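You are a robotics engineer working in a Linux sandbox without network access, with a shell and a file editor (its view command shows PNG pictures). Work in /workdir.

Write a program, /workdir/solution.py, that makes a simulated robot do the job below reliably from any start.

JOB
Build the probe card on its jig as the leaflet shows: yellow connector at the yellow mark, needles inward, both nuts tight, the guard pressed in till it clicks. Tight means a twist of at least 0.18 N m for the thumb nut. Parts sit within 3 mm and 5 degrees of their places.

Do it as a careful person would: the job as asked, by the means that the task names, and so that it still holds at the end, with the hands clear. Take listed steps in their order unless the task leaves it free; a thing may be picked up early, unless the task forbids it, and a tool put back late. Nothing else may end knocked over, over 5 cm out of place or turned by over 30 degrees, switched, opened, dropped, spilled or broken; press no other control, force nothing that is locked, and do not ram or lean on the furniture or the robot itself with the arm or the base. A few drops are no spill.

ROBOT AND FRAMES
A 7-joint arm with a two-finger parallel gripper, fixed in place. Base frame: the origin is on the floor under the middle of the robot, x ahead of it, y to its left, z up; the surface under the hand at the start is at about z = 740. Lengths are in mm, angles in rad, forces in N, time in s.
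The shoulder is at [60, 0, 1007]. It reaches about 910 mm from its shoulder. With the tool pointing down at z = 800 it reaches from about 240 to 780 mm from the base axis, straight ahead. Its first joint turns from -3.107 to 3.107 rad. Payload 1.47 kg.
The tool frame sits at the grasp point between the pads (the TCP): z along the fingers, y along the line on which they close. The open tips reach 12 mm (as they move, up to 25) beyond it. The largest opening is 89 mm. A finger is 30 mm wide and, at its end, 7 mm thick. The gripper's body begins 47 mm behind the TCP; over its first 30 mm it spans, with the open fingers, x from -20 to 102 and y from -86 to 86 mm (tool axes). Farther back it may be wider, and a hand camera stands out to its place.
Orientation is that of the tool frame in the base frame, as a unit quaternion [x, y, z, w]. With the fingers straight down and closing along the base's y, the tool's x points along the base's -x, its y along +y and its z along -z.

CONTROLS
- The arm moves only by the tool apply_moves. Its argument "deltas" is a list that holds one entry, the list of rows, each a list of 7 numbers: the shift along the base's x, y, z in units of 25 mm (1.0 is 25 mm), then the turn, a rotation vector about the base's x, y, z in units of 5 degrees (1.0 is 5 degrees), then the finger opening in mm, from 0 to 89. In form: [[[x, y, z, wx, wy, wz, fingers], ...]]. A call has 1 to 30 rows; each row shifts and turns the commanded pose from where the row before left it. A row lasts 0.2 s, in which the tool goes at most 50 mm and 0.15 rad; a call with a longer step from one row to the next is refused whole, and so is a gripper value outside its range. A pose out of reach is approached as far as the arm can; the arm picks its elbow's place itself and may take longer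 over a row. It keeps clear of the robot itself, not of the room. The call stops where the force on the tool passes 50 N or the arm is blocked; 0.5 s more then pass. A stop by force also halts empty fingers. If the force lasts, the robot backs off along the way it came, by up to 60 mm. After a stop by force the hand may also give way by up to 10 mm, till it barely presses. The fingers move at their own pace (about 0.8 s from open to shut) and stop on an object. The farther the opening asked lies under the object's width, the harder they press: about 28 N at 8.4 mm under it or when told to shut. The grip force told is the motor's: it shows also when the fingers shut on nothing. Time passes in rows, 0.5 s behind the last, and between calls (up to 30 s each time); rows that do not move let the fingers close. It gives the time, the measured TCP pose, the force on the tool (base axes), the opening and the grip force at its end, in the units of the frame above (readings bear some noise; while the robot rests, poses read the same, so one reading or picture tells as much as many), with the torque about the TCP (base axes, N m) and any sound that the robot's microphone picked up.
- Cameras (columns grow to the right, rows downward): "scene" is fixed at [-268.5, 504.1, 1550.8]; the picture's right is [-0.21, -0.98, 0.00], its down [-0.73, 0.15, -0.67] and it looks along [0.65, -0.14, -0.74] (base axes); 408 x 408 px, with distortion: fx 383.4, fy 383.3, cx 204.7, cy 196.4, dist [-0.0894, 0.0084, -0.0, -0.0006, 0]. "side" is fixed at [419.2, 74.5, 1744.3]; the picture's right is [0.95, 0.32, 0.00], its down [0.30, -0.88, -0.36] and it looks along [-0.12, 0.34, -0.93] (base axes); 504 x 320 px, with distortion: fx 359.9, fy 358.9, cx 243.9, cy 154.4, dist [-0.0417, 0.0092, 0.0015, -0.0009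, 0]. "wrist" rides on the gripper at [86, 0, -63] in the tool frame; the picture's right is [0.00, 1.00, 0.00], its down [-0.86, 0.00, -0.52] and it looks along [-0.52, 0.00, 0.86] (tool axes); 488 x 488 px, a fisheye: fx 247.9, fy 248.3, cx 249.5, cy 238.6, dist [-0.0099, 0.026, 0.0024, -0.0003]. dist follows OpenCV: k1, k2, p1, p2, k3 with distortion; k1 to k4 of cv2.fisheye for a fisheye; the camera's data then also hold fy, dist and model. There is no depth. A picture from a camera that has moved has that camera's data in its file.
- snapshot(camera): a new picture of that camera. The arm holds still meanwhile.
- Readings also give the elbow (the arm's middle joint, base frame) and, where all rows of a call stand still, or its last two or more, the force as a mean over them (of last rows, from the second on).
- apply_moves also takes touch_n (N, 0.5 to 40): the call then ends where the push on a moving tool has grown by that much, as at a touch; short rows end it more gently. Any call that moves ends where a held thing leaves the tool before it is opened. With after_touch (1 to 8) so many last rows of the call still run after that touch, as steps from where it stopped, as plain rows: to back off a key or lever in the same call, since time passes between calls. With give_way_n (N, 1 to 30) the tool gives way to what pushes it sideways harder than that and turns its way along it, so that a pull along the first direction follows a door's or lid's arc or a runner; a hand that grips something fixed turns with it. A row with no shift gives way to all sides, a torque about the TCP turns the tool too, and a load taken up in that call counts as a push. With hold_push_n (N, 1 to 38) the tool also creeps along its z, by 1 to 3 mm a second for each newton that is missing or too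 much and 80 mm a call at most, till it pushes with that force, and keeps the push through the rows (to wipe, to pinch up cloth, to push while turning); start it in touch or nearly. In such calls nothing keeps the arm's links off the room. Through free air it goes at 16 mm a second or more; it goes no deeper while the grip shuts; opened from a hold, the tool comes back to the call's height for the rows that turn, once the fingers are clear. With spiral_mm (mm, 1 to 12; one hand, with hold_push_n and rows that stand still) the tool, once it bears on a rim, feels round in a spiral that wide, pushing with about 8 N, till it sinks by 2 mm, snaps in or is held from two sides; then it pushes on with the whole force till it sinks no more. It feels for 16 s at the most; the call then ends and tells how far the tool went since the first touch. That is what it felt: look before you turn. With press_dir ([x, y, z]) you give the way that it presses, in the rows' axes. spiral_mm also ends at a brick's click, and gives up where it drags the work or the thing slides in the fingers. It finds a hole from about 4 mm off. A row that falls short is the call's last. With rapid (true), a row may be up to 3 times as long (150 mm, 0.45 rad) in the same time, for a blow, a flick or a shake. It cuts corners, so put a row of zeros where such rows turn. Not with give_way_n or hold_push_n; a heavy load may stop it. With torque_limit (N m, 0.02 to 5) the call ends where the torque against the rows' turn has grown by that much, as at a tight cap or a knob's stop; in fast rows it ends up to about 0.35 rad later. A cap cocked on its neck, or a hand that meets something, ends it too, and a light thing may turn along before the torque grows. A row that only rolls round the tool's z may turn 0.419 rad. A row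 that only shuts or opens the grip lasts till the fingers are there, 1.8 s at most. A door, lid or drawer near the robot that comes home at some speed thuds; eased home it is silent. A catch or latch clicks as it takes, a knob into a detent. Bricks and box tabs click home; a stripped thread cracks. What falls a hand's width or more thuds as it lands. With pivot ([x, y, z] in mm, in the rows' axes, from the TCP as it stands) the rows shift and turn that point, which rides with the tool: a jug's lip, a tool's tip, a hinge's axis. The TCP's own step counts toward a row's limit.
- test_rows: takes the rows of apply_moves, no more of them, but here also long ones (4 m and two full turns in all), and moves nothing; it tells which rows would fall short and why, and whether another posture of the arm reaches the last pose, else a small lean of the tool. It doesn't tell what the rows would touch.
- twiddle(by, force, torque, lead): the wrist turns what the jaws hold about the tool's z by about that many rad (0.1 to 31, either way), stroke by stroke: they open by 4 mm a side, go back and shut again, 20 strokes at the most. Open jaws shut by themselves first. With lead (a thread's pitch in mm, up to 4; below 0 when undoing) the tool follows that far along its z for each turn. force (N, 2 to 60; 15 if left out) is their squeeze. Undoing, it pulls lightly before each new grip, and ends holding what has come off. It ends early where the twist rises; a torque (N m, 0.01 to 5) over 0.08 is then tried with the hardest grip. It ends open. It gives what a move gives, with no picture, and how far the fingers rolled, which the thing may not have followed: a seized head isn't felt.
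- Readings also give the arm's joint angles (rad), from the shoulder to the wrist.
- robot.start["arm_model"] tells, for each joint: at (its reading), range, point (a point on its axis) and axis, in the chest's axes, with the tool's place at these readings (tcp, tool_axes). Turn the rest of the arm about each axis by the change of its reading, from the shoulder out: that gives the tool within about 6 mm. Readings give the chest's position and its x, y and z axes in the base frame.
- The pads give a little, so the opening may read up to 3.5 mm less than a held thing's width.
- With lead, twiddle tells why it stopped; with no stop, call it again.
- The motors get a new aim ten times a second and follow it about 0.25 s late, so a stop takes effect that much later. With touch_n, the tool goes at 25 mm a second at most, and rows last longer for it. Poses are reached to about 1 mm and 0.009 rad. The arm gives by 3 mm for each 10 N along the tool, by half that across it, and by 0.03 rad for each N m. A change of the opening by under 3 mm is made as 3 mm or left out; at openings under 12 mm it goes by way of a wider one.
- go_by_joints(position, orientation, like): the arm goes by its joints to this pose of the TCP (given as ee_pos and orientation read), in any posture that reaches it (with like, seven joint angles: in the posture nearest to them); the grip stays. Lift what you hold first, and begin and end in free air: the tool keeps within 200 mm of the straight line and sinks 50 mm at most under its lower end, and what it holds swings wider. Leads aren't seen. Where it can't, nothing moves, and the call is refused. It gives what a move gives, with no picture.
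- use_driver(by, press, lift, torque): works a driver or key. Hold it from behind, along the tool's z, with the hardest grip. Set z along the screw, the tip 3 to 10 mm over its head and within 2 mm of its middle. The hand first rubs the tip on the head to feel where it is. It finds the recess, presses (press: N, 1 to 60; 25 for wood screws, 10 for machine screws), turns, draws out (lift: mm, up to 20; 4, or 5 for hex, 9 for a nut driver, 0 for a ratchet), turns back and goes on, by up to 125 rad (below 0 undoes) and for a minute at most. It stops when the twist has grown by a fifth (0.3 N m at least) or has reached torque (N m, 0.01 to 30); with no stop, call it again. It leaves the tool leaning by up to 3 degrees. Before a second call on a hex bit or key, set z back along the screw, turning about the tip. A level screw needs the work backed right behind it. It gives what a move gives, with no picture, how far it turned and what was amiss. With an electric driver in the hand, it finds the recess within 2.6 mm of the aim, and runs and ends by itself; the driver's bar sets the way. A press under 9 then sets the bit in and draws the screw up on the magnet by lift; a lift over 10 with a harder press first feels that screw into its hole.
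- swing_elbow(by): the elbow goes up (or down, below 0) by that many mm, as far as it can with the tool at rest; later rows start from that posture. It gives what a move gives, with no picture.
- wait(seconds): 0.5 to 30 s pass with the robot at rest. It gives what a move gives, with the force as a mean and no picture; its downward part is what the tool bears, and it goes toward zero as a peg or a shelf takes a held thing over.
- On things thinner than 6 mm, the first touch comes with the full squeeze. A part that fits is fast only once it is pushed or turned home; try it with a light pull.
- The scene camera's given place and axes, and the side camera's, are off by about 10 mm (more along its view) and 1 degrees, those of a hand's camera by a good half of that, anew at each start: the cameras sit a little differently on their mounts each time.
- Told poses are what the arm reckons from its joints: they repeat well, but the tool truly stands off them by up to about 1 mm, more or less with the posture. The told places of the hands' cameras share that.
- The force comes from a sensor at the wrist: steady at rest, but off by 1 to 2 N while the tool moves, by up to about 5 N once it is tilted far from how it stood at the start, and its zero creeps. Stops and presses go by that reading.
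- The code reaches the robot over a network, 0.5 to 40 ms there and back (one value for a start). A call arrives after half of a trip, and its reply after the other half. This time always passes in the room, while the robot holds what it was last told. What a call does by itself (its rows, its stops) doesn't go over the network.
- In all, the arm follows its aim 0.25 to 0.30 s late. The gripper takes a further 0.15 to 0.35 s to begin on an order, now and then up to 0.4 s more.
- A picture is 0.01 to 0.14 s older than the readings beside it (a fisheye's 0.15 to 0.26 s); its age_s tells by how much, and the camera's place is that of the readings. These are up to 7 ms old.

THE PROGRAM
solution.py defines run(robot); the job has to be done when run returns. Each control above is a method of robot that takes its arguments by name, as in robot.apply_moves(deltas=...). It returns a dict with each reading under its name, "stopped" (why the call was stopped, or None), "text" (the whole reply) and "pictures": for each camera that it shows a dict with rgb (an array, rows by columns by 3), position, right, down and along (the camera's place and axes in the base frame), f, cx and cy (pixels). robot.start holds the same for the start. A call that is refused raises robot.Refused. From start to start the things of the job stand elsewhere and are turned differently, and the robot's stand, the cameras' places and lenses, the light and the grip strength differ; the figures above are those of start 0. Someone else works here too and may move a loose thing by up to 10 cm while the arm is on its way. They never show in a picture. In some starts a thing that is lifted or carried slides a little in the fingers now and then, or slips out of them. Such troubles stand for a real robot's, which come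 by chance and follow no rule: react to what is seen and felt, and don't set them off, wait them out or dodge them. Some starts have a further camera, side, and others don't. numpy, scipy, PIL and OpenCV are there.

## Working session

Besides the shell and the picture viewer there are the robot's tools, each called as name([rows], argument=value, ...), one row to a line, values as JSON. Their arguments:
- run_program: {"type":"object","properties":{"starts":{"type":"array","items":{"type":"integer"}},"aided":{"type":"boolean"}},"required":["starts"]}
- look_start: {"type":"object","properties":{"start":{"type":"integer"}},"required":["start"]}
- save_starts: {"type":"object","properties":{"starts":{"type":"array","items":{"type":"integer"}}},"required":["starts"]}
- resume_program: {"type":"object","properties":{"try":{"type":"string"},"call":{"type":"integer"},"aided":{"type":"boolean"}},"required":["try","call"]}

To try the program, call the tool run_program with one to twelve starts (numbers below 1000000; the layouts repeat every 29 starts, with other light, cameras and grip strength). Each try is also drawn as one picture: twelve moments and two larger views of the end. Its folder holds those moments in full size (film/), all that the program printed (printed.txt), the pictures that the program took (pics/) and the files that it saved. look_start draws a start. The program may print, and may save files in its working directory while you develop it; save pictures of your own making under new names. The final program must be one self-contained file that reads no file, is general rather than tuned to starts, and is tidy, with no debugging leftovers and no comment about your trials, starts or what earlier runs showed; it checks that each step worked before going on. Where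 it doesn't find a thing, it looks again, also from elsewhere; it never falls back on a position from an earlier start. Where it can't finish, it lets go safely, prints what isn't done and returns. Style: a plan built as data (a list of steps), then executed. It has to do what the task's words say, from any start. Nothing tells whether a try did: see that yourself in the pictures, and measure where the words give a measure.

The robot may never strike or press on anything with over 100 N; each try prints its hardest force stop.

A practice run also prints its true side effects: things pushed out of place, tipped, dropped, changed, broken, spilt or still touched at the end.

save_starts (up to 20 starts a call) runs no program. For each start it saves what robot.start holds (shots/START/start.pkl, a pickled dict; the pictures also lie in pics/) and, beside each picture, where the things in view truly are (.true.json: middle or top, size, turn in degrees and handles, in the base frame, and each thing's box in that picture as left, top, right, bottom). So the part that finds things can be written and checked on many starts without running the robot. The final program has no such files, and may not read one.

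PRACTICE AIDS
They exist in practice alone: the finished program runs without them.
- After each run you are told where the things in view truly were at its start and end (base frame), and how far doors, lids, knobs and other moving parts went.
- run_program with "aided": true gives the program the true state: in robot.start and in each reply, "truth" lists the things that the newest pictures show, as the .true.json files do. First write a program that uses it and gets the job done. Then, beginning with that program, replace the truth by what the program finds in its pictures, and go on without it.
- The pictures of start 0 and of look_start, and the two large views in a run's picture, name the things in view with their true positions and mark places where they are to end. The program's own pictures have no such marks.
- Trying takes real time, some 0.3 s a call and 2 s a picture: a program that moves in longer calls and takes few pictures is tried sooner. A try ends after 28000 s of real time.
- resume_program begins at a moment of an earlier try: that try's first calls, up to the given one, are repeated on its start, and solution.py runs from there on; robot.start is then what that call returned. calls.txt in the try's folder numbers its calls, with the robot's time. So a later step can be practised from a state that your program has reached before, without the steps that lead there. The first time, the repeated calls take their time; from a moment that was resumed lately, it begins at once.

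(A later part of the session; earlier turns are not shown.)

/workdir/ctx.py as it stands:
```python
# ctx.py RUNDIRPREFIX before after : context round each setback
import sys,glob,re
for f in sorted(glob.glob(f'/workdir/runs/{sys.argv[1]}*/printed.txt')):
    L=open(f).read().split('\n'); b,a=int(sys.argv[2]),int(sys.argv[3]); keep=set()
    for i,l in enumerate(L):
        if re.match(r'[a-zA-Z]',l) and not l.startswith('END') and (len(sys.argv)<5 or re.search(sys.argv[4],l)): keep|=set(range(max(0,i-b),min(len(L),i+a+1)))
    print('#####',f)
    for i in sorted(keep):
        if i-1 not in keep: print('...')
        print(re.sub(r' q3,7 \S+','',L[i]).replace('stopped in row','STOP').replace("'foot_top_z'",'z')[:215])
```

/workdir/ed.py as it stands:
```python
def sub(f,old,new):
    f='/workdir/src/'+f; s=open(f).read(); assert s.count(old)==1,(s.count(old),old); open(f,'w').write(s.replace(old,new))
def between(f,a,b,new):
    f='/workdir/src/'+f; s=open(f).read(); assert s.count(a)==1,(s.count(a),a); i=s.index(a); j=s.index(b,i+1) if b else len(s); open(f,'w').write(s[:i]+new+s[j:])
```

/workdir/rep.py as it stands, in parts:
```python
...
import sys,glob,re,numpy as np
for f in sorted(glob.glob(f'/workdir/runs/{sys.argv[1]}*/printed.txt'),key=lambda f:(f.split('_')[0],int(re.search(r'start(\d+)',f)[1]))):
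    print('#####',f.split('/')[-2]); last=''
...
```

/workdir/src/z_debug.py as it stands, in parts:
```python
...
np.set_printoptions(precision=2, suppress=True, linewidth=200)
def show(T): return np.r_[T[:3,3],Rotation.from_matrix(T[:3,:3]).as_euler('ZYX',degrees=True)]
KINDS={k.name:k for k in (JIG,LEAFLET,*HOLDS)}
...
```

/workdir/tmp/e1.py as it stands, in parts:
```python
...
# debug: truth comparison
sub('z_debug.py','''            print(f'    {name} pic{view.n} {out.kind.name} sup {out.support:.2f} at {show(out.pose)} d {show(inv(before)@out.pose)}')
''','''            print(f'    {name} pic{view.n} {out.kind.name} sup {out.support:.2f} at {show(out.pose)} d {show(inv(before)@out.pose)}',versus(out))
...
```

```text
  #276 apply12  p[572.4, 331.3, 919.4] w20.0 F[-0.2, 0.3, 0.3] q3,7 0.08,0.377  
  #278 apply11  p[424.5, 480.2, 920.2] w20.0 F[0.0, 0.2, 0.0] q3,7 0.222,0.422  
  #280 apply11  p[276.0, 628.9, 920.4] w20.0 F[0.2, 0.0, 0.2] q3,7 0.312,0.449  
  #282 apply18  p[276.1, 628.7, 919.5] w20.0 F[0.1, 0.0, 0.1] q3,7 0.648,-1.529  
  #284 apply10  p[423.8, 480.1, 919.9] w20.0 F[0.1, 0.4, 0.1] q3,7 0.618,-1.541  
  #286 apply10  p[571.7, 331.3, 919.9] w20.0 F[-0.2, 0.2, 0.2] q3,7 0.494,-1.578  
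  take_stock 0.8s 
guard into the ring: no guard is in sight
  #288 apply4  p[571.6, 331.3, 919.9] w20.0 F[-0.1, 0.2, 0.1] q3,7 0.494,-1.578  
  #289 apply23  p[571.9, 331.1, 919.6] w20.0 F[-0.2, 0.1, 0.1] q3,7 0.033,1.056  
  #291 apply11  p[423.4, 480.1, 920.0] w20.0 F[0.1, 0.2, -0.1] q3,7 0.173,1.105  
  #293 apply10  p[275.6, 628.8, 920.2] w20.0 F[0.0, 0.2, -0.1] q3,7 0.264,1.138  
  #295 apply19  p[275.8, 629.0, 919.7] w20.0 F[0.1, 0.1, -0.1] q3,7 0.595,-0.845  
  #297 apply10  p[423.8, 480.0, 919.8] w20.0 F[-0.1, 0.4, 0.3] q3,7 0.557,-0.866  
  #299 apply10  p[571.3, 331.2, 919.8] w20.0 F[0.1, 0.2, -0.1] q3,7 0.426,-0.909  
  take_stock 0.7s 
guard into the ring: no guard is in sight
  #301 apply4  p[571.3, 331.3, 919.9] w20.0 F[0.1, 0.3, 0.0] q3,7 0.426,-0.908  
  #302 apply24  p[571.2, 331.2, 919.6] w20.0 F[-0.1, 0.5, 0.0] q3,7 -0.037,1.731  
  #304 apply10  p[423.4, 480.3, 919.7] w20.0 F[-0.1, 0.3, 0.1] q3,7 0.101,1.778  
  #306 apply10  p[276.0, 629.2, 919.6] w20.0 F[0.2, 0.3, 0.1] q3,7 0.197,1.812  
  #308 apply19  p[276.1, 629.2, 919.9] w20.0 F[-0.2, 0.5, 0.2] q3,7 0.572,-0.154  
  #310 apply10  p[423.3, 479.9, 920.2] w20.0 F[0.3, 0.3, 0.0] q3,7 0.524,-0.176  
  #312 apply11  p[571.3, 331.0, 919.9] w20.0 F[0.2, 0.5, 0.3] q3,7 0.387,-0.223  
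  take_stock 0.7s 
guard into the ring: no guard is in sight
Stopped: given up after 5 attempts. Not done: guard into the ring.
  #314 apply4  p[571.3, 331.0, 920.0] w20.0 F[0.2, 0.4, 0.2] q3,7 0.389,-0.223  
END calls 314 pics 91 real 567s

start 10: the program ran to its end; ended at 477 s after 291 calls; force stops 0; side effects: none; picture: runs/017_start10/film.png
truly, at the start (base frame, mm): probe board middle [380.0, 708.0, 751.0], turned 44.0 degrees; red probe middle [243.0, 603.0, 749.0], turned 35.0 degrees; white probe middle [447.0, 214.0, 749.0], turned 40.0 degrees; red probe middle [295.0, 457.0, 749.0], turned 42.0 degrees; white probe middle [521.0, 250.0, 749.0], turned 26.0 degrees; red probe middle [268.0, 523.0, 749.0], turned 130.0 degrees; white probe middle [503.0, 168.0, 749.0], turned -9.0 degrees; red probe middle [158.0, 533.0, 749.0], turned -122.0 degrees; white probe middle [566.0, 190.0, 749.0], turned 124.0 degrees; clamp ring middle [645.0, 320.0, 744.0], turned 47.0 degrees; thumb nut middle [403.0, 571.0, 747.0], turned -177.0 degrees; thumb nut middle [505.0, 306.0, 747.0], turned -110.0 degrees; needle guard middle [369.0, 339.0, 753.0], turned -134.0 degrees
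truly, at the end (base frame, mm): probe board middle [479.0, 465.0, 765.0], turned -45.0 degrees; red probe middle [486.0, 489.0, 766.0], turned 67.0 degrees; white probe middle [462.0, 489.0, 766.0], turned 112.0 degrees; red probe middle [461.0, 431.0, 766.0], turned -113.0 degrees; white probe middle [444.0, 448.0, 766.0], turned -158.0 degrees; red probe middle [503.0, 448.0, 766.0], turned -23.0 degrees; white probe middle [486.0, 431.0, 766.0], turned -68.0 degrees; red probe middle [445.0, 472.0, 766.0], turned 157.0 degrees; white probe middle [503.0, 472.0, 766.0], turned 22.0 degrees; clamp ring middle [473.0, 460.0, 780.0], turned 135.0 degrees; thumb nut middle [417.0, 516.0, 797.0], turned 107.0 degrees; thumb nut middle [530.0, 403.0, 797.0], turned -93.0 degrees; needle guard middle [473.0, 460.0, 790.0], turned -121.0 degrees; probe card leaflet middle [732.0, 592.0, 873.0], turned -46.0 degrees; paste pot middle [191.0, 728.0, 758.0], turned -45.0 degrees
17.7, 819.6] w25.9 F[-0.2, 0.1, 2.6] q3,7 0.553,0.454  
  #274 apply2  p[419.4, 517.6, 817.3] w37.9 F[0.2, 0.5, -0.2] q3,7 0.553,0.454  
  #275 apply5  p[419.0, 516.9, 833.9] w37.9 F[0.3, 0.4, -0.3] q3,7 0.562,0.447  
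    fit pic276 thumb nut sup 0.76 at [418.54 517.18 789.37 -75.35  -0.01   0.02] d [ 0.37  0.61 -0.04  0.   -0.01 -0.02] TRUE [ 0.75 -1.79  0.13] {'yaw': 107.0, 'tilt': 0, 'foot_top_z': [789.0, 804.0]}
== guard into the ring after call 276 t=455.2
  choose_grip 0.7s (np.float64(0.0), array([  0.,   0.,  39.,  45.,   0., 180.]), 240)
  #277 apply11  p[368.7, 341.4, 823.9] w30.0 F[0.1, 0.2, 0.0] q3,7 0.681,0.171  
    search pic278 guard sup 0.96 at [370.06 340.6  739.99   4.82  -0.     0.01] d [ 0.74 -0.81 -0.    2.12 -0.    0.  ] TRUE [-1.19 -1.51  0.01] {'yaw': -134.0, 'tilt': 0, 'foot_top_z': [740.0, 766.0]}
  #279 apply1  p[370.5, 340.9, 808.9] w30.0 F[0.2, 0.0, -0.2] q3,7 0.658,0.197  
  #280 apply6 {'touch_n': 5} p[370.7, 341.1, 778.6] w30.0 F[0.5, 0.3, -0.4] q3,7 0.602,0.257  
  #281 apply2  p[370.7, 341.1, 778.7] w17.5 F[0.5, 0.2, 0.1] q3,7 0.602,0.258  
  #282 apply18  p[474.8, 461.0, 827.9] w17.5 F[0.4, 0.5, -0.5] q3,7 0.6,0.07  
    fit pic283 clamp ring sup 0.66 at [474.2  460.4  776.17 135.14  -0.14   0.14] d [-0.21  0.05  0.51  0.6  -0.13  0.03] TRUE [0.59 1.15 1.43] {'yaw': 134.0, 'tilt': 2, 'foot_top_z': [774.0, 790.0]}
    fit pic283 guard sup 0.95 at [474.4  460.51 789.03  14.51  -0.    -0.1 ] d [ 0.14  0.16 -0.17 -0.    0.03  0.  ] TRUE [-1.74 -1.13 -0.03] {'yaw': -122.0, 'tilt': 0, 'foot_top_z': [789.0, 816.0]}
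  #284 apply1  p[474.8, 461.1, 826.5] w17.5 F[0.0, 0.3, -0.3] q3,7 0.602,0.063  
  #285 apply6 {'touch_n': 5} p[474.8, 461.5, 817.0] w17.5 F[0.7, 0.5, 1.1] q3,7 0.593,0.068  
  #286 apply2  p[474.7, 461.3, 817.0] w17.5 F[0.5, 0.4, 1.6] q3,7 0.593,0.068  
  #287 apply8 {'touch_n': 15} p[474.8, 461.6, 815.6] w17.5 F[-0.2, 0.4, -1.0] q3,7 0.59,0.066 stopped in row 7: the force on the tool changed by as much as was asked; the commanded pos {'heard': 'snap'}
  #288 apply2  p[474.8, 461.5, 815.8] w17.5 F[0.5, 0.6, -2.1] q3,7 0.59,0.066  
  #289 apply2  p[474.6, 460.7, 815.9] w29.5 F[0.2, 0.4, -0.3] q3,7 0.59,0.066  
  #290 apply5  p[474.6, 461.2, 835.6] w29.5 F[0.2, 0.7, -0.3] q3,7 0.602,0.056  
    fit pic291 guard sup 0.96 at [474.76 461.2  777.52  14.53   0.06  -0.01] d [ 0.8   0.42 -0.44 -0.   -0.03  0.04] TRUE [-2.01 -0.72 -0.52] {'yaw': -121.0, 'tilt': 0, 'foot_top_z': [777.0, 803.0]}
END calls 291 pics 76 real 541s

start 11: the program ran to its end; ended at 386 s after 244 calls; force stops 0; side effects: none; picture: runs/017_start11/film.png
truly, at the start (base frame, mm): probe board middle [363.0, 542.0, 751.0], turned -135.0 degrees; red probe middle [396.0, 320.0, 749.0], turned 137.0 degrees; white probe middle [474.0, 157.0, 749.0], turned 68.0 degrees; red probe middle [328.0, 360.0, 749.0], turned 17.0 degrees; white probe middle [538.0, 141.0, 749.0], turned 71.0 degrees; red probe middle [275.0, 394.0, 749.0], turned 83.0 degrees; white probe middle [579.0, 70.0, 749.0], turned 54.0 degrees; red probe middle [174.0, 431.0, 749.0], turned 38.0 degrees; white probe middle [504.0, 90.0, 749.0], turned -55.0 degrees; clamp ring middle [643.0, 247.0, 744.0], turned 71.0 degrees; thumb nut middle [310.0, 260.0, 747.0], turned -110.0 degrees; thumb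 nut middle [447.0, 257.0, 747.0], turned 55.0 degrees; needle guard middle [368.0, 184.0, 753.0], turned 100.0 degrees
truly, at the end (base frame, mm): probe board middle [515.0, 358.0, 765.0], turned -45.0 degrees; red probe middle [539.0, 342.0, 766.0], turned -22.0 degrees; white probe middle [481.0, 341.0, 766.0], turned -157.0 degrees; red probe middle [522.0, 383.0, 766.0], turned 68.0 degrees; white probe middle [539.0, 366.0, 766.0], turned 22.0 degrees; red probe middle [480.0, 365.0, 766.0], turned 158.0 degrees; white probe middle [522.0, 324.0, 766.0], turned -67.0 degrees; red probe middle [497.0, 324.0, 766.0], turned -112.0 degrees; white probe middle [498.0, 382.0, 766.0], turned 113.0 degrees; clamp ring middle [509.0, 353.0, 780.0], turned 135.0 degrees; thumb nut middle [566.0, 297.0, 797.0], turned -125.0 degrees; thumb nut middle [452.0, 410.0, 797.0], turned 14.0 degrees; needle guard middle [509.0, 353.0, 790.0], turned 112.0 degrees; probe card leaflet middle [744.0, 537.0, 873.0], turned -32.0 degrees; paste pot middle [226.0, 622.0, 758.0], turned -45.0 degrees
 F[-1.4, -0.8, 2.9] q3,7 0.482,-0.03  
  #227 apply2  p[452.3, 411.0, 817.8] w38.5 F[0.1, 0.2, 0.3] q3,7 0.485,-0.035  
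  #228 apply5  p[452.8, 410.6, 834.4] w38.5 F[-0.1, 0.0, -0.2] q3,7 0.496,-0.047  
    fit pic229 thumb nut sup 0.81 at [452.12 411.87 789.55 -44.78   0.08  -0.02] d [-0.    1.18 -0.11  0.   -0.01 -0.02] TRUE [ 1.22 -1.41 -0.05] {'yaw': 14.0, 'tilt': 0, 'foot_top_z': [789.0, 804.0]}
== guard into the ring after call 229 t=363.6
  choose_grip 0.8s (np.float64(0.0), array([  0.,   0.,  39.,  30.,   0., 180.]), 240)
  #230 apply13  p[367.6, 185.6, 824.0] w29.5 F[0.3, -0.3, 0.1] q3,7 0.438,-0.103  
    search pic231 guard sup 0.95 at [368.68 185.31 739.99   5.21   0.     0.01] d [ 0.37 -0.64 -0.    1.92  0.    0.  ] TRUE [-0.79 -1.24  0.01] {'yaw': 100.0, 'tilt': 0, 'foot_top_z': [740.0, 766.0]}
  #232 apply1  p[368.9, 185.1, 809.0] w29.5 F[-0.1, -0.1, 0.0] q3,7 0.44,-0.082  
  #233 apply7 {'touch_n': 5} p[368.4, 185.2, 778.5] w29.5 F[0.1, 0.0, 0.2] q3,7 0.436,-0.012  
  #234 apply2  p[368.4, 185.2, 778.5] w17.6 F[0.0, -0.3, 0.2] q3,7 0.436,-0.012  
  #235 apply22  p[509.1, 353.8, 826.7] w17.6 F[0.0, -0.1, -0.1] q3,7 0.424,0.065  
    fit pic236 clamp ring sup 0.84 at [509.31 355.06 774.9  135.2   -0.08   0.06] d [ 0.18  0.09  0.02  0.08  0.03 -0.  ] TRUE [-1.23  0.27  0.7 ] {'yaw': 135.0, 'tilt': 0, 'foot_top_z': [775.0, 784.0]}
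    fit pic236 guard sup 0.95 at [508.76 354.13 788.03  14.99   0.25  -0.4 ] d [-0.34  0.59 -0.16 -0.   -0.03 -0.  ] TRUE [-0.38 -2.21 -0.04] {'yaw': 112.0, 'tilt': 1, 'foot_top_z': [788.0, 815.0]}
  #237 apply1  p[509.2, 354.0, 824.7] w17.6 F[0.3, -0.1, -0.5] q3,7 0.422,0.066  
  #238 apply6 {'touch_n': 5} p[509.9, 354.3, 816.9] w17.6 F[-0.7, -0.4, 3.6] q3,7 0.421,0.066  
  #239 apply2  p[510.0, 354.4, 816.9] w17.6 F[-0.8, -0.7, 3.7] q3,7 0.421,0.066  
  #240 apply8 {'touch_n': 15} p[510.0, 354.9, 815.8] w17.6 F[-0.3, -0.6, 1.2] q3,7 0.447,0.079 stopped in row 5: the force on the tool changed by as much as was asked; the commanded pos {'heard': 'snap'}
  #241 apply2  p[509.4, 354.4, 815.5] w17.6 F[0.5, 0.0, 0.1] q3,7 0.447,0.079  
  #242 apply2  p[509.4, 354.4, 815.5] w30.2 F[0.3, -0.2, 0.1] q3,7 0.447,0.079  
  #243 apply5  p[509.7, 354.1, 834.8] w30.2 F[0.3, -0.1, 0.2] q3,7 0.459,0.066  
    fit pic244 guard sup 0.96 at [508.78 354.85 777.01  15.11   0.08   0.07] d [-0.74  0.05 -0.18 -0.   -0.04  0.01] TRUE [-0.29 -1.83 -0.  ] {'yaw': 112.0, 'tilt': 0, 'foot_top_z': [777.0, 803.0]}
END calls 244 pics 62 real 457s

start 12: the program ran to its end; ended at 350 s after 213 calls; force stops 0; side effects: none; picture: runs/017_start12/film.png
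truly, at the start (base frame, mm): probe board middle [206.0, 690.0, 751.0], turned 46.0 degrees; red probe middle [180.0, 460.0, 749.0], turned 69.0 degrees; white probe middle [350.0, 349.0, 749.0], turned -13.0 degrees; red probe middle [128.0, 506.0, 749.0], turned -136.0 degrees; white probe middle [445.0, 308.0, 749.0], turned -106.0 degrees; red probe middle [105.0, 581.0, 749.0], turned 58.0 degrees; white probe middle [520.0, 246.0, 749.0], turned -165.0 degrees; red probe middle [39.0, 547.0, 749.0], turned -95.0 degrees; white probe middle [393.0, 209.0, 749.0], turned 86.0 degrees; clamp ring middle [605.0, 405.0, 744.0], turned 43.0 degrees; thumb nut middle [334.0, 639.0, 747.0], turned 145.0 degrees; thumb nut middle [298.0, 310.0, 747.0], turned 96.0 degrees; needle guard middle [241.0, 400.0, 753.0], turned -78.0 degrees; squeegee middle [-25.0, 725.0, 756.0], turned -45.0 degrees; paste pot middle [85.0, 764.0, 758.0], turned -45.0 degrees
truly, at the end (base frame, mm): probe board middle [372.0, 500.0, 765.0], turned -45.0 degrees; red probe middle [397.0, 483.0, 766.0], turned -23.0 degrees; white probe middle [397.0, 508.0, 766.0], turned 22.0 degrees; red probe middle [338.0, 508.0, 766.0], turned 157.0 degrees; white probe middle [338.0, 483.0, 766.0], turned -158.0 degrees; red probe middle [380.0, 525.0, 766.0], turned 67.0 degrees; white probe middle [356.0, 525.0, 766.0], turned 112.0 degrees; red probe middle [355.0, 466.0, 766.0], turned -112.0 degrees; white probe middle [379.0, 466.0, 766.0], turned -68.0 degrees; clamp ring middle [368.0, 494.0, 780.0], turned -45.0 degrees; thumb nut middle [424.0, 438.0, 797.0], turned 67.0 degrees; thumb nut middle [311.0, 552.0, 797.0], turned 108.0 degrees; needle guard middle [368.0, 494.0, 790.0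], turned -96.0 degrees; probe card leaflet middle [503.0, 755.0, 873.0], turned -54.0 degrees; paste pot middle [85.0, 764.0, 758.0], turned -45.0 degrees
w37.5 F[0.2, 0.5, -0.1] q3,7 0.766,0.459  
  #197 apply5  p[312.1, 553.2, 834.4] w37.5 F[0.2, 0.2, -0.1] q3,7 0.778,0.447  
    fit pic198 thumb nut sup 0.78 at [312.1  552.44 789.24  14.79  -0.13   0.03] d [-0.17  0.39 -0.04 -0.    0.01 -0.01] TRUE [-1.16 -0.14  0.26] {'yaw': 108.0, 'tilt': 0, 'foot_top_z': [789.0, 804.0]}
== guard into the ring after call 198 t=328.7
  choose_grip 0.7s (np.float64(0.0), array([  0.,   0.,  39.,  75.,   0., 180.]), 30)
  #199 apply10  p[241.7, 401.1, 824.1] w29.4 F[0.3, 0.3, 0.1] q3,7 1.126,0.11  
    search pic200 guard sup 0.96 at [241.91 401.11 739.99   4.44  -0.     0.01] d [ 0.1  -0.38 -0.    2.19 -0.    0.01] TRUE [-1.   -1.03  0.01] {'yaw': -78.0, 'tilt': 0, 'foot_top_z': [740.0, 766.0]}
  #201 apply1  p[241.8, 401.9, 808.7] w29.4 F[0.3, 0.4, 0.0] q3,7 1.059,0.154  
  #202 apply6 {'touch_n': 5} p[241.8, 400.9, 778.4] w29.4 F[0.2, 0.0, -0.3] q3,7 0.946,0.223  
  #203 apply2  p[242.0, 401.1, 778.4] w17.7 F[0.5, 0.5, -0.1] q3,7 0.948,0.222  
  #204 apply18  p[368.8, 495.5, 827.0] w17.7 F[0.1, 0.6, -0.1] q3,7 0.794,0.335  
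    fit pic205 clamp ring sup 0.82 at [368.5  494.9  774.51 -45.64  -0.07   0.05] d [ 0.11 -0.55 -0.24 -0.01  0.01 -0.01] TRUE [-0.42 -0.29  1.09] {'yaw': -45.0, 'tilt': 0, 'foot_top_z': [775.0, 784.0]}
    fit pic205 guard sup 0.92 at [369.07 495.56 788.42 -15.47  -0.17   0.06] d [ 0.22  0.11 -0.17 -0.   -0.    0.05] TRUE [-0.58 -1.77  0.58] {'yaw': -96.0, 'tilt': 0, 'foot_top_z': [788.0, 815.0]}
  #206 apply1  p[368.3, 494.7, 824.4] w17.7 F[-0.1, -0.3, -0.5] q3,7 0.794,0.342  
  #207 apply6 {'touch_n': 5} p[368.0, 495.6, 817.0] w17.7 F[0.2, 0.3, 0.8] q3,7 0.782,0.346 stopped in row 6: the force on the tool changed by as much as was asked; the commanded pos 
  #208 apply2  p[368.5, 494.9, 817.0] w17.7 F[0.2, 0.6, 0.1] q3,7 0.782,0.344  
  #209 apply8 {'touch_n': 15} p[368.5, 495.6, 815.7] w17.7 F[0.1, 0.0, -1.4] q3,7 0.777,0.344 stopped in row 6: the force on the tool changed by as much as was asked; the commanded pos {'heard': 'snap'}
  #210 apply2  p[368.5, 495.6, 816.0] w17.7 F[0.4, 0.4, -2.1] q3,7 0.778,0.344  
  #211 apply2  p[368.5, 494.4, 816.5] w30.4 F[0.4, 0.3, -0.1] q3,7 0.78,0.342  
  #212 apply5  p[368.2, 494.9, 835.1] w30.4 F[0.3, 0.6, -0.2] q3,7 0.798,0.328  
    fit pic213 guard sup 0.96 at [368.62 495.52 776.77 -15.63  -0.11   0.06] d [-0.24  0.1  -0.28 -0.   -0.02  0.05] TRUE [-0.16 -1.62  0.23] {'yaw': -96.0, 'tilt': 0, 'foot_top_z': [777.0, 803.0]}
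END calls 213 pics 54 real 402s

start 13: the program ran to its end; ended at 696 s after 477 calls; force stops 0; side effects: none; picture: runs/017_start13/film.png
truly, at the start (base frame, mm): probe board middle [302.0, 688.0, 751.0], turned -172.0 degrees; red probe middle [235.0, 469.0, 749.0], turned -21.0 degrees; white probe middle [405.0, 297.0, 749.0], turned 125.0 degrees; red probe middle [208.0, 533.0, 749.0], turned -109.0 degrees; white probe middle [443.0, 229.0, 749.0], turned 50.0 degrees; red probe middle [173.0, 569.0, 749.0], turned 61.0 degrees; white probe middle [480.0, 198.0, 749.0], turned 38.0 degrees; red probe middle [112.0, 564.0, 749.0], turned -134.0 degrees; white probe middle [535.0, 174.0, 749.0], turned -82.0 degrees; clamp ring middle [579.0, 309.0, 744.0], turned -70.0 degrees; thumb nut middle [275.0, 399.0, 747.0], turned -26.0 degrees; thumb nut middle [346.0, 340.0, 747.0], turned 64.0 degrees; needle guard middle [330.0, 448.0, 753.0], turned -139.0 degrees
truly, at the end (base frame, mm): probe board middle [443.0, 500.0, 765.0], turned -45.0 degrees; red probe middle [450.0, 524.0, 766.0], turned 67.0 degrees; white probe middle [467.0, 507.0, 766.0], turned 23.0 degrees; red probe middle [467.0, 483.0, 766.0], turned -22.0 degrees; white probe middle [408.0, 483.0, 766.0], turned -157.0 degrees; red probe middle [426.0, 466.0, 766.0], turned -112.0 degrees; white probe middle [450.0, 466.0, 766.0], turned -67.0 degrees; red probe middle [409.0, 507.0, 766.0], turned 157.0 degrees; white probe middle [425.0, 524.0, 766.0], turned 113.0 degrees; clamp ring middle [438.0, 495.0, 780.0], turned -45.0 degrees; thumb nut middle [338.0, 384.0, 747.0], turned 167.0 degrees; thumb nut middle [495.0, 439.0, 797.0], turned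 49.0 degrees; needle guard middle [330.0, 448.0, 753.0], turned -139.0 degrees; paste pot middle [155.0, 764.0, 758.0], turned -45.0 degrees; probe card leaflet middle [611.0, 739.0, 873.0], turned -42.0 degrees
'yaw': 152.0, 'tilt': 179, 'foot_top_z': [792.0, 807.0]}
  #463 apply1  p[381.7, 549.2, 824.7] w25.9 F[-0.6, 0.9, -1.1] q3,7 0.932,0.4  
  #464 apply4 {'touch_n': 6} p[381.8, 549.9, 822.4] w25.9 F[-0.9, 1.4, 0.1] q3,7 0.927,0.4 stopped in row 4: the force on the tool changed by as much as was asked; the commanded pos 
  #465 apply2  p[381.9, 549.9, 822.4] w25.9 F[-0.9, 1.4, -0.1] q3,7 0.927,0.4  
    fit pic466 board sup 0.88 at [437.9  495.5  754.3  -44.85  -0.15   0.12] d [-0.07 -0.6   0.46 -0.   -0.06  0.05] TRUE [ 0.47 -0.19  0.18] {'yaw': -45.0, 'tilt': 0, 'foot_top_z': [754.0, 775.0]}
    fit pic466 thumb nut sup 0.49 at [381.15 551.79 792.37 -14.79  -0.46   0.1 ] d [-0.17 -0.57 -0.01 -0.   -0.04  0.06] TRUE [ 0.17 -4.91  0.13] {'yaw': 152.0, 'tilt': 179, 'foot_top_z': [792.0, 807.0]}
  #467 apply1  p[381.9, 549.6, 824.3] w25.9 F[-0.7, 1.6, -0.9] q3,7 0.932,0.393  
  #468 apply4 {'touch_n': 6} p[382.3, 550.2, 822.2] w25.9 F[-0.8, 1.2, -0.1] q3,7 0.927,0.393 stopped in row 4: the force on the tool changed by as much as was asked; the commanded pos 
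  #469 apply2  p[382.3, 550.2, 822.2] w25.9 F[-0.8, 1.4, -0.3] q3,7 0.927,0.391  
    fit pic470 board sup 0.86 at [437.77 495.65 754.3  -44.8   -0.16   0.12] d [-0.26 -0.58  0.46  0.05 -0.07  0.05] TRUE [ 0.68 -0.2   0.18] {'yaw': -45.0, 'tilt': 0, 'foot_top_z': [754.0, 775.0]}
    fit pic470 thumb nut sup 0.48 at [380.99 552.34 792.35 -14.79   0.     0.16] d [-0.35  0.1  -0.02 -0.   -0.03  0.06] TRUE [ 0.4  -5.39  0.17] {'yaw': 152.0, 'tilt': 179, 'foot_top_z': [792.0, 808.0]}
  #471 apply1  p[381.7, 549.7, 824.7] w25.9 F[-0.5, 1.7, -0.6] q3,7 0.925,0.398  
  #472 apply4 {'touch_n': 6} p[381.8, 549.7, 822.3] w25.9 F[-1.2, 1.1, 0.1] q3,7 0.922,0.396 stopped in row 4: the force on the tool changed by as much as was asked; the commanded pos 
  #473 apply2  p[381.8, 549.7, 822.3] w25.9 F[-0.8, 1.5, -0.1] q3,7 0.922,0.396  
thumb nut 2: the thumb nut does not go into its place
Stopped: given up after 5 attempts. Not done: thumb nut 2, guard into the ring.
  #474 apply17  p[338.3, 388.0, 785.3] w25.9 F[-0.6, 1.0, -0.5] q3,7 1.1,0.206  
  #475 apply8 {'touch_n': 4} p[338.7, 387.9, 770.4] w25.9 F[-0.4, 0.8, 0.2] q3,7 1.054,0.223 stopped in row 7: the force on the tool changed by as much as was asked; the commanded pos 
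  #476 apply2  p[338.7, 387.9, 770.4] w37.9 F[-0.5, 1.0, -0.4] q3,7 1.054,0.223  
  #477 apply7  p[338.3, 387.9, 835.0] w37.9 F[-0.7, 1.5, -0.6] q3,7 1.227,0.129  
END calls 477 pics 130 real 794s

start 14: the program crashed; ended at 2 s after 1 calls; force stops 0; side effects: none; picture: runs/017_start14/film.png
truly, at the start (base frame, mm): probe board middle [368.0, 681.0, 751.0], turned 74.0 degrees; red probe middle [287.0, 502.0, 749.0], turned -99.0 degrees; white probe middle [490.0, 274.0, 749.0], turned 65.0 degrees; red probe middle [199.0, 527.0, 749.0], turned -101.0 degrees; white probe middle [532.0, 192.0, 749.0], turned 16.0 degrees; red probe middle [239.0, 585.0, 749.0], turned -104.0 degrees; white probe middle [611.0, 239.0, 749.0], turned 118.0 degrees; red probe middle [156.0, 585.0, 749.0], turned -101.0 degrees; white probe middle [614.0, 166.0, 749.0], turned 38.0 degrees; clamp ring middle [655.0, 398.0, 744.0], turned -163.0 degrees; thumb nut middle [324.0, 412.0, 747.0], turned 77.0 degrees; thumb nut middle [554.0, 268.0, 747.0], turned 20.0 degrees; needle guard middle [424.0, 316.0, 753.0], turned -50.0 degrees; squeegee middle [117.0, 725.0, 756.0], turned -45.0 degrees
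truly, at the end (base frame, mm): probe board middle [368.0, 681.0, 751.0], turned 74.0 degrees; red probe middle [287.0, 502.0, 749.0], turned -99.0 degrees; white probe middle [490.0, 274.0, 749.0], turned 65.0 degrees; red probe middle [199.0, 527.0, 749.0], turned -101.0 degrees; white probe middle [532.0, 192.0, 749.0], turned 16.0 degrees; red probe middle [239.0, 585.0, 749.0], turned -104.0 degrees; white probe middle [611.0, 239.0, 749.0], turned 118.0 degrees; red probe middle [156.0, 585.0, 749.0], turned -101.0 degrees; white probe middle [614.0, 166.0, 749.0], turned 38.0 degrees; clamp ring middle [655.0, 398.0, 744.0], turned -163.0 degrees; thumb nut middle [324.0, 412.0, 747.0], turned 77.0 degrees; thumb nut middle [554.0, 268.0, 747.0], turned 20.0 degrees; needle guard middle [424.0, 316.0, 753.0], turned -50.0 degrees; squeegee middle [117.0, 725.0, 756.0], turned -45.0 degrees
  find_jig 3.1s [ 495.76  840.62  740.   -135.48    0.      0.  ]
END calls 0 pics 0 real 4s
Traceback (most recent call last):
  File "solution.py", line 979, in run
    try: _run(Spy(robot))
         ~~~~^^^^^^^^^^^^
  File "solution.py", line 884, in run
    job.prepare()
    ~~~~~~~~~~~^^
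  File "solution.py", line 876, in prepare
    views = self.calibrate()
  File "solution.py", line 958, in _c
    o=_cal(s); print('  mount',show(s.arm.mount),'jig',show(s.fixed[0].pose)); return o
  File "solution.py", line 641, in calibrate
    self.arm.unfold(self.over_jig(0, -60, 220, 135))
    ~~~~~~~~~~~~~~~^^^^^^^^^^^^^^^^^^^^^^^^^^^^^^^^^
  File "solution.py", line 529, in unfold
    self.note(self.robot.go_by_joints(position=goal[:3, 3].tolist(), orientation=orientation.tolist(),
              ~~~~~~~~~~~~~~~~~~~~~~~^^^^^^^^^^^^^^^^^^^^^^^^^^^^^^^^^^^^^^^^^^^^^^^^^^^^^^^^^^^^^^^^^
  File "solution.py", line 907, in call
    out=getattr(s.r,n)(**kw); NCALL[0]+=1
Refused: it found no way there; nothing moved

start 15: the program ran to its end; ended at 401 s after 260 calls; force stops 0; side effects: none; picture: runs/017_start15/film.png
truly, at the start (base frame, mm): probe board middle [368.0, 647.0, 751.0], turned 45.0 degrees; red probe middle [353.0, 382.0, 749.0], turned -132.0 degrees; white probe middle [508.0, 259.0, 749.0], turned 75.0 degrees; red probe middle [279.0, 525.0, 749.0], turned 27.0 degrees; white probe middle [598.0, 276.0, 749.0], turned 19.0 degrees; red probe middle [220.0, 490.0, 749.0], turned -58.0 degrees; white probe middle [620.0, 197.0, 749.0], turned 31.0 degrees; red probe middle [202.0, 614.0, 749.0], turned 135.0 degrees; white probe middle [556.0, 159.0, 749.0], turned -95.0 degrees; clamp ring middle [688.0, 390.0, 744.0], turned -17.0 degrees; thumb nut middle [349.0, 449.0, 747.0], turned -87.0 degrees; thumb nut middle [521.0, 326.0, 747.0], turned -143.0 degrees; needle guard middle [424.0, 358.0, 753.0], turned -51.0 degrees
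truly, at the end (base frame, mm): probe board middle [514.0, 500.0, 765.0], turned -45.0 degrees; red probe middle [538.0, 483.0, 766.0], turned -22.0 degrees; white probe middle [498.0, 524.0, 766.0], turned 113.0 degrees; red probe middle [522.0, 524.0, 766.0], turned 67.0 degrees; white probe middle [539.0, 507.0, 766.0], turned 23.0 degrees; red probe middle [480.0, 507.0, 766.0], turned 157.0 degrees; white probe middle [521.0, 465.0, 766.0], turned -67.0 degrees; red probe middle [498.0, 466.0, 766.0], turned -113.0 degrees; white probe middle [480.0, 483.0, 766.0], turned -157.0 degrees; clamp ring middle [509.0, 494.0, 780.0], turned 135.0 degrees; thumb nut middle [566.0, 439.0, 797.0], turned -103.0 degrees; thumb nut middle [452.0, 552.0, 797.0], turned -72.0 degrees; needle guard middle [509.0, 494.0, 790.0], turned -39.0 degrees; probe card leaflet middle [714.0, 683.0, 873.0], turned -44.0 degrees; paste pot middle [226.0, 764.0, 758.0], turned -45.0 degrees
.5] w25.2 F[-1.4, -2.2, 3.0] q3,7 0.328,0.045  
  #243 apply2  p[453.1, 553.1, 817.9] w37.7 F[0.4, -0.6, 0.1] q3,7 0.328,0.047  
  #244 apply5  p[453.4, 552.9, 833.6] w37.7 F[0.0, -0.9, -0.1] q3,7 0.332,0.042  
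    fit pic245 thumb nut sup 0.83 at [453.32 553.2  789.51  74.93   0.04  -0.04] d [ 0.45 -0.2   0.04  0.    0.01  0.  ] TRUE [-1.51  0.96 -0.01] {'yaw': -72.0, 'tilt': 0, 'foot_top_z': [789.0, 804.0]}
== guard into the ring after call 245 t=379.4
  choose_grip 0.7s (np.float64(0.0), array([  0.,   0.,  39.,  45.,   0., 180.]), 60)
  #246 apply11  p[424.8, 358.1, 824.7] w29.6 F[0.1, -0.6, -0.1] q3,7 0.33,0.065  
    search pic247 guard sup 0.96 at [425.55 359.29 739.99   4.45  -0.01   0.  ] d [ 0.08  0.69 -0.    1.96 -0.    0.  ] TRUE [-1.64 -1.16  0.01] {'yaw': -51.0, 'tilt': 0, 'foot_top_z': [740.0, 766.0]}
  #248 apply1  p[425.6, 359.3, 808.5] w29.6 F[0.0, -0.3, 0.1] q3,7 0.321,0.077  
  #249 apply6 {'touch_n': 5} p[425.6, 359.3, 778.6] w29.6 F[0.3, -0.9, 0.5] q3,7 0.3,0.101  
  #250 apply2  p[425.6, 359.2, 778.5] w17.7 F[0.3, -1.0, 0.5] q3,7 0.3,0.101  
  #251 apply18  p[508.8, 496.3, 827.0] w17.7 F[0.0, -0.7, -0.1] q3,7 0.318,-0.072  
    fit pic252 clamp ring sup 0.92 at [509.78 495.86 774.91 -45.34  -0.06  -0.1 ] d [ 0.5  -0.1   0.01 -0.04 -0.   -0.03] TRUE [ 0.07 -1.18  0.69] {'yaw': 135.0, 'tilt': 0, 'foot_top_z': [775.0, 784.0]}
    fit pic252 guard sup 0.95 at [508.99 495.51 788.36  14.81  -0.06   0.02] d [-0.04 -0.92 -0.13 -0.    0.05  0.01] TRUE [-1.33 -1.2   0.64] {'yaw': -39.0, 'tilt': 0, 'foot_top_z': [789.0, 815.0]}
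  #253 apply1  p[509.8, 496.5, 825.3] w17.7 F[0.1, -0.6, -0.4] q3,7 0.318,-0.072  
  #254 apply6 {'touch_n': 5} p[510.2, 497.1, 816.9] w17.7 F[0.5, 0.5, 3.7] q3,7 0.314,-0.07  
  #255 apply2  p[510.1, 496.9, 816.9] w17.7 F[0.2, 0.1, 3.7] q3,7 0.314,-0.07  
  #256 apply8 {'touch_n': 15} p[510.1, 497.4, 815.6] w17.7 F[-0.5, -1.1, 0.9] q3,7 0.312,-0.07 stopped in row 7: the force on the tool changed by as much as was asked; the commanded pos {'heard': 'snap'}
  #257 apply2  p[509.3, 496.4, 815.6] w17.7 F[0.4, 0.6, 0.4] q3,7 0.314,-0.07  
  #258 apply2  p[509.3, 496.4, 815.5] w29.6 F[0.2, -0.4, 0.2] q3,7 0.314,-0.07  
  #259 apply5  p[510.0, 496.2, 834.8] w29.6 F[0.0, -0.9, 0.6] q3,7 0.318,-0.077  
    fit pic260 guard sup 0.96 at [509.71 496.02 776.94  14.7    0.    -0.06] d [ 0.12 -0.32 -0.26 -0.   -0.03  0.02] TRUE [-1.2  -1.79  0.06] {'yaw': -39.0, 'tilt': 0, 'foot_top_z': [777.0, 803.0]}
END calls 260 pics 69 real 466s
```

```bash
cd /workdir && python3 - <<'EOF'
from ed import *
sub('z_debug.py','''def show(T):''','''import builtins
_LOGF=open('log.txt','w',buffering=1)
def print(*a):
    builtins.print(*a,file=_LOGF)
    if str(a[0])[:1].isalpha(): builtins.print(NCALL[0],str(a[0])[:90])
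def show(T):''')
EOF
for d in runs/016* runs/017*; do cp $d/printed.txt $d/log.txt; done; sed -i 's/printed.txt/log.txt/' rep.py ctx.py; python3 rep.py 017 .4 | grep -v 'in sight' | cut -c1-130 | awk '/start13/{s=1} /start14/{s=0} !s || n++<32'
```

```text
##### 017_start4
   fit pic88 red probe 0.88 z762 d[2.5, 0.0, 0.0, -0.1, 0.2, -0.0] T[0.0, 0.7, -0.1] tilt 0
   fit pic128 white probe 0.73 z767 d[2.4, 0.0, -0.0, 0.0, 0.4, -0.0] T[-1.3, -0.3, -1.7] tilt 0
#157 white probe 2: the white probe does not go into its place
#180 white probe 2: the arm was stopped on its way (stopped in row 18: the held thing left the tool; the commanded pose is now the
   fit pic204 white probe 0.73 z762 d[-0.3, 0.1, 0.0, -0.2, 0.1, -0.0] T[0.6, 0.1, -5.1] tilt 1
   fit pic208 white probe 0.72 z762 d[0.0, -0.3, -0.0, 0.0, 0.0, 0.0] T[0.9, -0.1, -5.1] tilt 1
   fit pic212 white probe 0.77 z762 d[-2.4, -0.1, -0.0, -0.0, -0.0, 0.0] T[3.0, 0.1, -4.9] tilt 1
   fit pic216 white probe 0.81 z762 d[0.5, 0.2, 0.0, -0.2, 0.1, -0.1] T[3.1, 0.5, -4.0] tilt 1
   fit pic220 white probe 0.81 z766 d[-0.8, -0.3, -0.0, 0.0, 0.0, 0.0] T[3.1, 1.1, -4.6] tilt 2
   fit pic224 white probe 0.79 z766 d[-0.2, 0.2, -0.0, -0.1, 0.1, -0.0] T[3.1, 0.6, -4.9] tilt 1
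   fit pic228 white probe 0.79 z766 d[0.1, -0.1, -0.0, -0.0, 0.1, 0.0] T[2.9, 0.7, -4.5] tilt 2
#231 white probe 2: the white probe does not go into its place
#338 Stopped: given up after 5 attempts. Not done: white probe 4, clamp ring onto the studs, thumb nut 1, thumb nut 2, guard into 
#340 END calls 340 pics 103 real 619s
##### 017_start5
   fit pic80 red probe 0.67 z767 d[1.2, 0.5, -0.0, -0.1, 0.1, -0.1] T[-0.9, -0.3, -3.2] tilt 1
   fit pic84 red probe 0.38 z762 d[1.7, -0.1, -0.0, -0.1, 0.2, 0.0] T[-2.8, 0.3, -5.2] tilt 1
   fit pic88 red probe 0.48 z762 d[0.4, 0.2, -0.0, -0.1, 0.0, -0.0] T[-2.7, -0.4, -5.1] tilt 2
   fit pic92 red probe 0.46 z762 d[-0.3, -0.1, 0.0, -0.0, 0.0, 0.0] T[-2.4, -0.3, -4.1] tilt 2
   fit pic96 red probe 0.57 z762 d[-1.6, 0.0, 0.0, -0.0, 0.0, 0.0] T[-0.8, -0.2, -3.2] tilt 1
   fit pic100 red probe 0.46 z762 d[1.6, -0.2, -0.0, -0.0, 0.2, 0.0] T[-2.6, -0.2, -5.3] tilt 2
   fit pic104 red probe 0.46 z762 d[0.2, 0.2, -0.0, -0.0, 0.0, -0.0] T[-3.0, 0.3, -5.1] tilt 2
   fit pic108 red probe 0.33 z762 d[0.0, -0.1, -0.0, -0.0, 0.0, 0.0] T[-3.0, -0.4, -5.0] tilt 2
#111 red probe 3: the red probe does not go into its place
   fit pic136 red probe 0.57 z768 d[1.1, 0.0, -0.0, -0.2, 0.1, -0.0] T[-1.7, -0.4, -2.8] tilt 1
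#179 white probe 2: the arm was stopped on its way (stopped in row 7: the held thing left the tool; the commanded pose is now the 
   search pic194 white probe 0.00 z740 d[0.0, -0.0, 0.0, 0.0, 0.0, 0.0] T[11.8, 76.6, 0.0] tilt 0
#193 white probe 2: the white probe is not where it was seen
#304 END calls 305 pics 83 real 544s
##### 017_start6
   fit pic98 red probe 0.64 z759 d[1.5, -0.1, -0.0, -0.0, -0.0, 0.0] T[-3.3, 0.4, -1.9] tilt 0
   fit pic102 red probe 0.67 z762 d[-2.4, -0.1, 0.0, 0.0, -0.1, 0.0] T[-0.6, 0.2, -0.2] tilt 0
   fit pic136 white probe 0.39 z759 d[0.4, -0.2, -0.0, -0.0, 0.0, 0.0] T[-1.1, 0.1, -2.1] tilt 0
   fit pic187 white probe 0.68 z762 d[2.1, -0.1, 0.0, 0.0, 0.1, 0.0] T[0.0, -0.2, -0.1] tilt 0
   fit pic206 clamp ring 0.77 z778 d[-0.1, 0.1, 0.3, 0.2, 1.5, 1.5] T[0.4, -0.9, 0.1] tilt 2
   fit pic212 clamp ring 0.78 z778 d[-0.3, 0.2, 0.4, 0.3, 1.6, 1.4] T[0.1, -1.0, -0.2] tilt 2
#260 END calls 261 pics 66 real 455s
##### 017_start7
   fit pic96 red probe 0.80 z762 d[-1.3, 0.1, -0.0, 0.0, 0.0, -0.0] T[2.8, 0.6, -1.9] tilt 0
   fit pic100 red probe 0.84 z764 d[0.3, 0.1, -0.0, 0.0, 0.1, -0.0] T[2.5, 0.4, -2.0] tilt 0
   fit pic116 red probe 0.87 z762 d[2.4, 0.2, 0.0, -0.0, 0.2, -0.0] T[0.2, 1.0, -0.0] tilt 1
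   fit pic210 clamp ring 0.84 z778 d[-0.1, 0.3, 0.6, -0.1, 1.4, 0.0] T[-1.6, 0.1, -0.6] tilt 2
   fit pic224 clamp ring 0.78 z783 d[0.2, -0.2, 3.1, 0.0, 5.1, 0.5] T[-1.1, 0.6, -0.5] tilt 5
#233 clamp ring onto the studs: the clamp ring does not go into its place
#310 END calls 311 pics 78 real 559s
##### 017_start8
#10 Stopped: the hand camera could not be calibrated on the jig. Not done: board onto the studs, red probe 1, red probe 2, red pro
#12 END calls 12 pics 5 real 25s
##### 017_start9
#43 red probe 1: the fingers closed to 0 mm on the red probe
   fit pic127 white probe 0.32 z766 d[0.1, -0.8, -0.0, -0.2, -0.0, 0.1] T[1.0, 0.7, 0.6] tilt 0
   search pic173 white probe 0.65 z740 d[-0.9, -0.1, -0.0, 178.6, -0.0, 0.0] T[-0.1, 0.6, 0.0] tilt 0
   fit pic185 white probe 0.74 z762 d[-2.1, 0.2, -0.1, 0.1, 0.1, -0.1] T[1.3, -0.8, -1.9] tilt 0
   fit pic252 guard 0.34 z788 d[3.5, 2.1, -0.1, -0.0, 0.0, -0.1] T[-3.8, -2.7, -7.0] tilt 3
   fit pic254 guard 0.29 z790 d[-0.4, 0.4, -0.0, 0.0, -0.0, -0.0] T[-3.9, -2.5, -7.3] tilt 2
   fit pic256 guard 0.32 z791 d[-0.5, -0.0, -0.0, 0.0, -0.0, -0.0] T[-2.4, -2.0, -7.0] tilt 5
   fit pic260 guard 0.25 z786 d[0.2, 0.1, -0.0, 0.0, -0.0, -0.0] T[-3.5, -2.1, -7.1] tilt 2
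   fit pic262 guard 0.30 z788 d[-0.9, 0.0, -0.0, 0.0, -0.0, -0.0] T[-1.3, -1.9, -7.2] tilt 6
   fit pic266 guard 0.24 z786 d[0.2, -0.1, -0.0, -0.0, 0.0, -0.0] T[-2.4, -2.0, -7.0] tilt 2
   fit pic268 guard 0.32 z788 d[-0.2, -0.0, -0.0, -0.0, 0.0, -0.0] T[-1.1, -1.3, -7.5] tilt 6
   fit pic272 guard 0.25 z786 d[-0.2, 0.5, -0.0, -0.0, 0.0, -0.0] T[-2.1, -2.4, -7.0] tilt 2
#273 guard into the ring: the guard does not go into its place
#274 guard into the ring: the arm was stopped on its way (stopped in row 10: the held thing left the tool; the commanded pose is n
#312 Stopped: given up after 5 attempts. Not done: guard into the ring.
#314 END calls 314 pics 91 real 567s
##### 017_start10
#123 white probe 2: the fingers closed to 0 mm on the white probe
#174 white probe 2: the white probe does not go into its place
   search pic237 clamp ring 0.86 z740 d[0.2, 0.4, -0.1, 179.8, -0.0, -0.0] T[0.9, 0.1, -0.0] tilt 0
   fit pic250 clamp ring 0.79 z776 d[0.1, -0.1, 0.5, -0.1, -0.0, 0.1] T[0.4, 1.2, 1.9] tilt 2
   fit pic283 clamp ring 0.66 z776 d[-0.2, 0.0, 0.5, 0.6, -0.1, 0.0] T[0.6, 1.2, 1.4] tilt 2
#290 END calls 291 pics 76 real 541s
##### 017_start11
   fit pic193 clamp ring 0.82 z798 d[-0.2, 0.0, -0.2, -2.3, 0.1, -0.2] T[-0.4, 0.7, -0.5] tilt 0
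#243 END calls 244 pics 62 real 457s
##### 017_start12
   fit pic164 clamp ring 0.81 z798 d[-0.1, 1.2, 0.1, 1.8, -0.1, -0.5] T[0.0, -0.6, 0.1] tilt 0
#212 END calls 213 pics 54 real 402s
##### 017_start13
   fit pic32 board 0.92 z796 d[-1.2, 1.1, -0.9, -0.3, -0.5, -2.3] T[0.4, -0.4, 0.1] tilt 2
#120 white probe 2: the fingers closed to 0 mm on the white probe
#193 thumb nut 1: the arm was stopped on its way (stopped in row 6: the held thing left the tool; the commanded pose is now the me
   search pic221 thumb nut 0.76 z740 d[-1.1, 2.8, -0.0, -6.6, 0.0, -0.0] T[-0.6, -3.8, -0.5] tilt 180
   fit pic226 thumb nut 0.37 z797 d[-0.2, 1.1, -0.1, -0.0, -0.0, 0.0] T[-0.6, -4.1, -0.5] tilt 180
   fit pic230 thumb nut 0.42 z792 d[-1.0, 0.6, -0.0, -0.0, -0.0, 0.0] T[-0.5, -4.9, 0.1] tilt 180
   fit pic234 thumb nut 0.45 z792 d[-0.1, 0.0, -0.0, -0.0, -0.0, 0.0] T[0.3, -5.8, 0.0] tilt 180
   fit pic238 thumb nut 0.45 z792 d[0.0, 0.1, -0.0, -0.0, -0.0, 0.0] T[0.5, -5.3, 0.0] tilt 180
   fit pic242 thumb nut 0.45 z792 d[0.1, 0.2, -0.0, -0.0, -0.0, 0.0] T[0.4, -5.8, 0.1] tilt 179
   fit pic246 thumb nut 0.45 z792 d[-0.4, -0.4, -0.0, -0.0, -0.0, 0.0] T[0.0, -5.7, 0.1] tilt 180
   fit pic250 thumb nut 0.49 z792 d[-0.0, 0.2, -0.0, -0.0, -0.0, 0.0] T[-0.2, -5.3, 0.2] tilt 179
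   fit pic254 thumb nut 0.50 z792 d[0.1, 0.0, -0.0, -0.0, -0.0, 0.1] T[-0.1, -5.9, 0.2] tilt 179
#257 thumb nut 2: the thumb nut does not go into its place
   fit pic280 thumb nut 0.48 z797 d[-0.4, 0.9, -0.1, -0.0, -0.0, 0.1] T[-1.1, -4.1, -0.2] tilt 180
   fit pic284 thumb nut 0.41 z792 d[-0.3, 1.2, -0.1, 0.0, 0.0, 0.1] T[-0.6, -5.3, 0.2] tilt 180
   fit pic288 thumb nut 0.45 z792 d[-0.6, 0.2, -0.0, -0.0, -0.0, 0.1] T[0.4, -4.8, 0.1] tilt 180
   fit pic292 thumb nut 0.43 z792 d[0.2, 0.1, -0.0, -0.0, -0.0, 0.0] T[0.2, -5.7, 0.2] tilt 179
   fit pic296 thumb nut 0.46 z792 d[-0.0, 0.2, -0.0, -0.0, -0.0, 0.1] T[0.5, -5.6, 0.1] tilt 179
   fit pic300 thumb nut 0.49 z792 d[0.1, -0.3, -0.0, -0.0, -0.0, 0.1] T[0.1, -5.7, 0.2] tilt 179
   fit pic304 thumb nut 0.45 z792 d[-0.0, 0.2, -0.0, -0.0, -0.0, 0.1] T[0.8, -5.8, 0.2] tilt 179
   fit pic308 thumb nut 0.47 z792 d[-0.0, -0.3, -0.0, -0.0, -0.0, 0.1] T[0.4, -5.0, 0.2] tilt 179
#311 thumb nut 2: the thumb nut does not go into its place
   fit pic334 thumb nut 0.45 z797 d[-0.1, 0.4, -0.1, -0.0, -0.0, 0.1] T[-0.9, -4.4, 0.1] tilt 180
   fit pic338 thumb nut 0.35 z792 d[-0.0, 0.3, -0.0, -0.0, -0.0, 0.0] T[-0.7, -4.4, 0.2] tilt 179
   fit pic342 thumb nut 0.45 z792 d[-0.9, 0.7, -0.0, -0.0, -0.0, 0.0] T[0.2, -5.8, 0.2] tilt 179
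   fit pic346 thumb nut 0.45 z792 d[0.3, 0.1, -0.0, -0.0, -0.0, 0.0] T[0.5, -5.6, 0.2] tilt 179
   fit pic350 thumb nut 0.42 z793 d[-0.2, 0.0, -0.0, -0.0, -0.0, 0.0] T[0.0, -5.3, -0.0] tilt 179
   fit pic354 thumb nut 0.47 z793 d[0.1, -0.0, -0.0, -0.0, -0.0, 0.0] T[0.1, -5.5, -0.0] tilt 179
   fit pic358 thumb nut 0.42 z792 d[-0.0, -0.1, -0.0, -0.0, -0.0, 0.0] T[-0.1, -5.4, 0.2] tilt 179
   fit pic362 thumb nut 0.44 z792 d[0.1, 0.0, -0.0, -0.0, -0.0, 0.1] T[0.5, -5.4, 0.2] tilt 179
#365 thumb nut 2: the thumb nut does not go into its place
##### 017_start14
 END calls 0 pics 0 real 4s
 Traceback (most recent call last):
 Refused: it found no way there; nothing moved
##### 017_start15
   search pic172 white probe 0.00 z740 d[0.0, -0.0, 0.0, 0.0, 0.0, 0.0] T[-47.3, 40.4, 0.0] tilt 0
#171 white probe 4: the white probe is not where it was seen
   search pic202 clamp ring 0.85 z740 d[-0.2, -0.4, 0.2, 179.8, 0.0, 0.0] T[-0.1, -1.4, -0.4] tilt 0
#259 END calls 260 pics 69 real 466s
```

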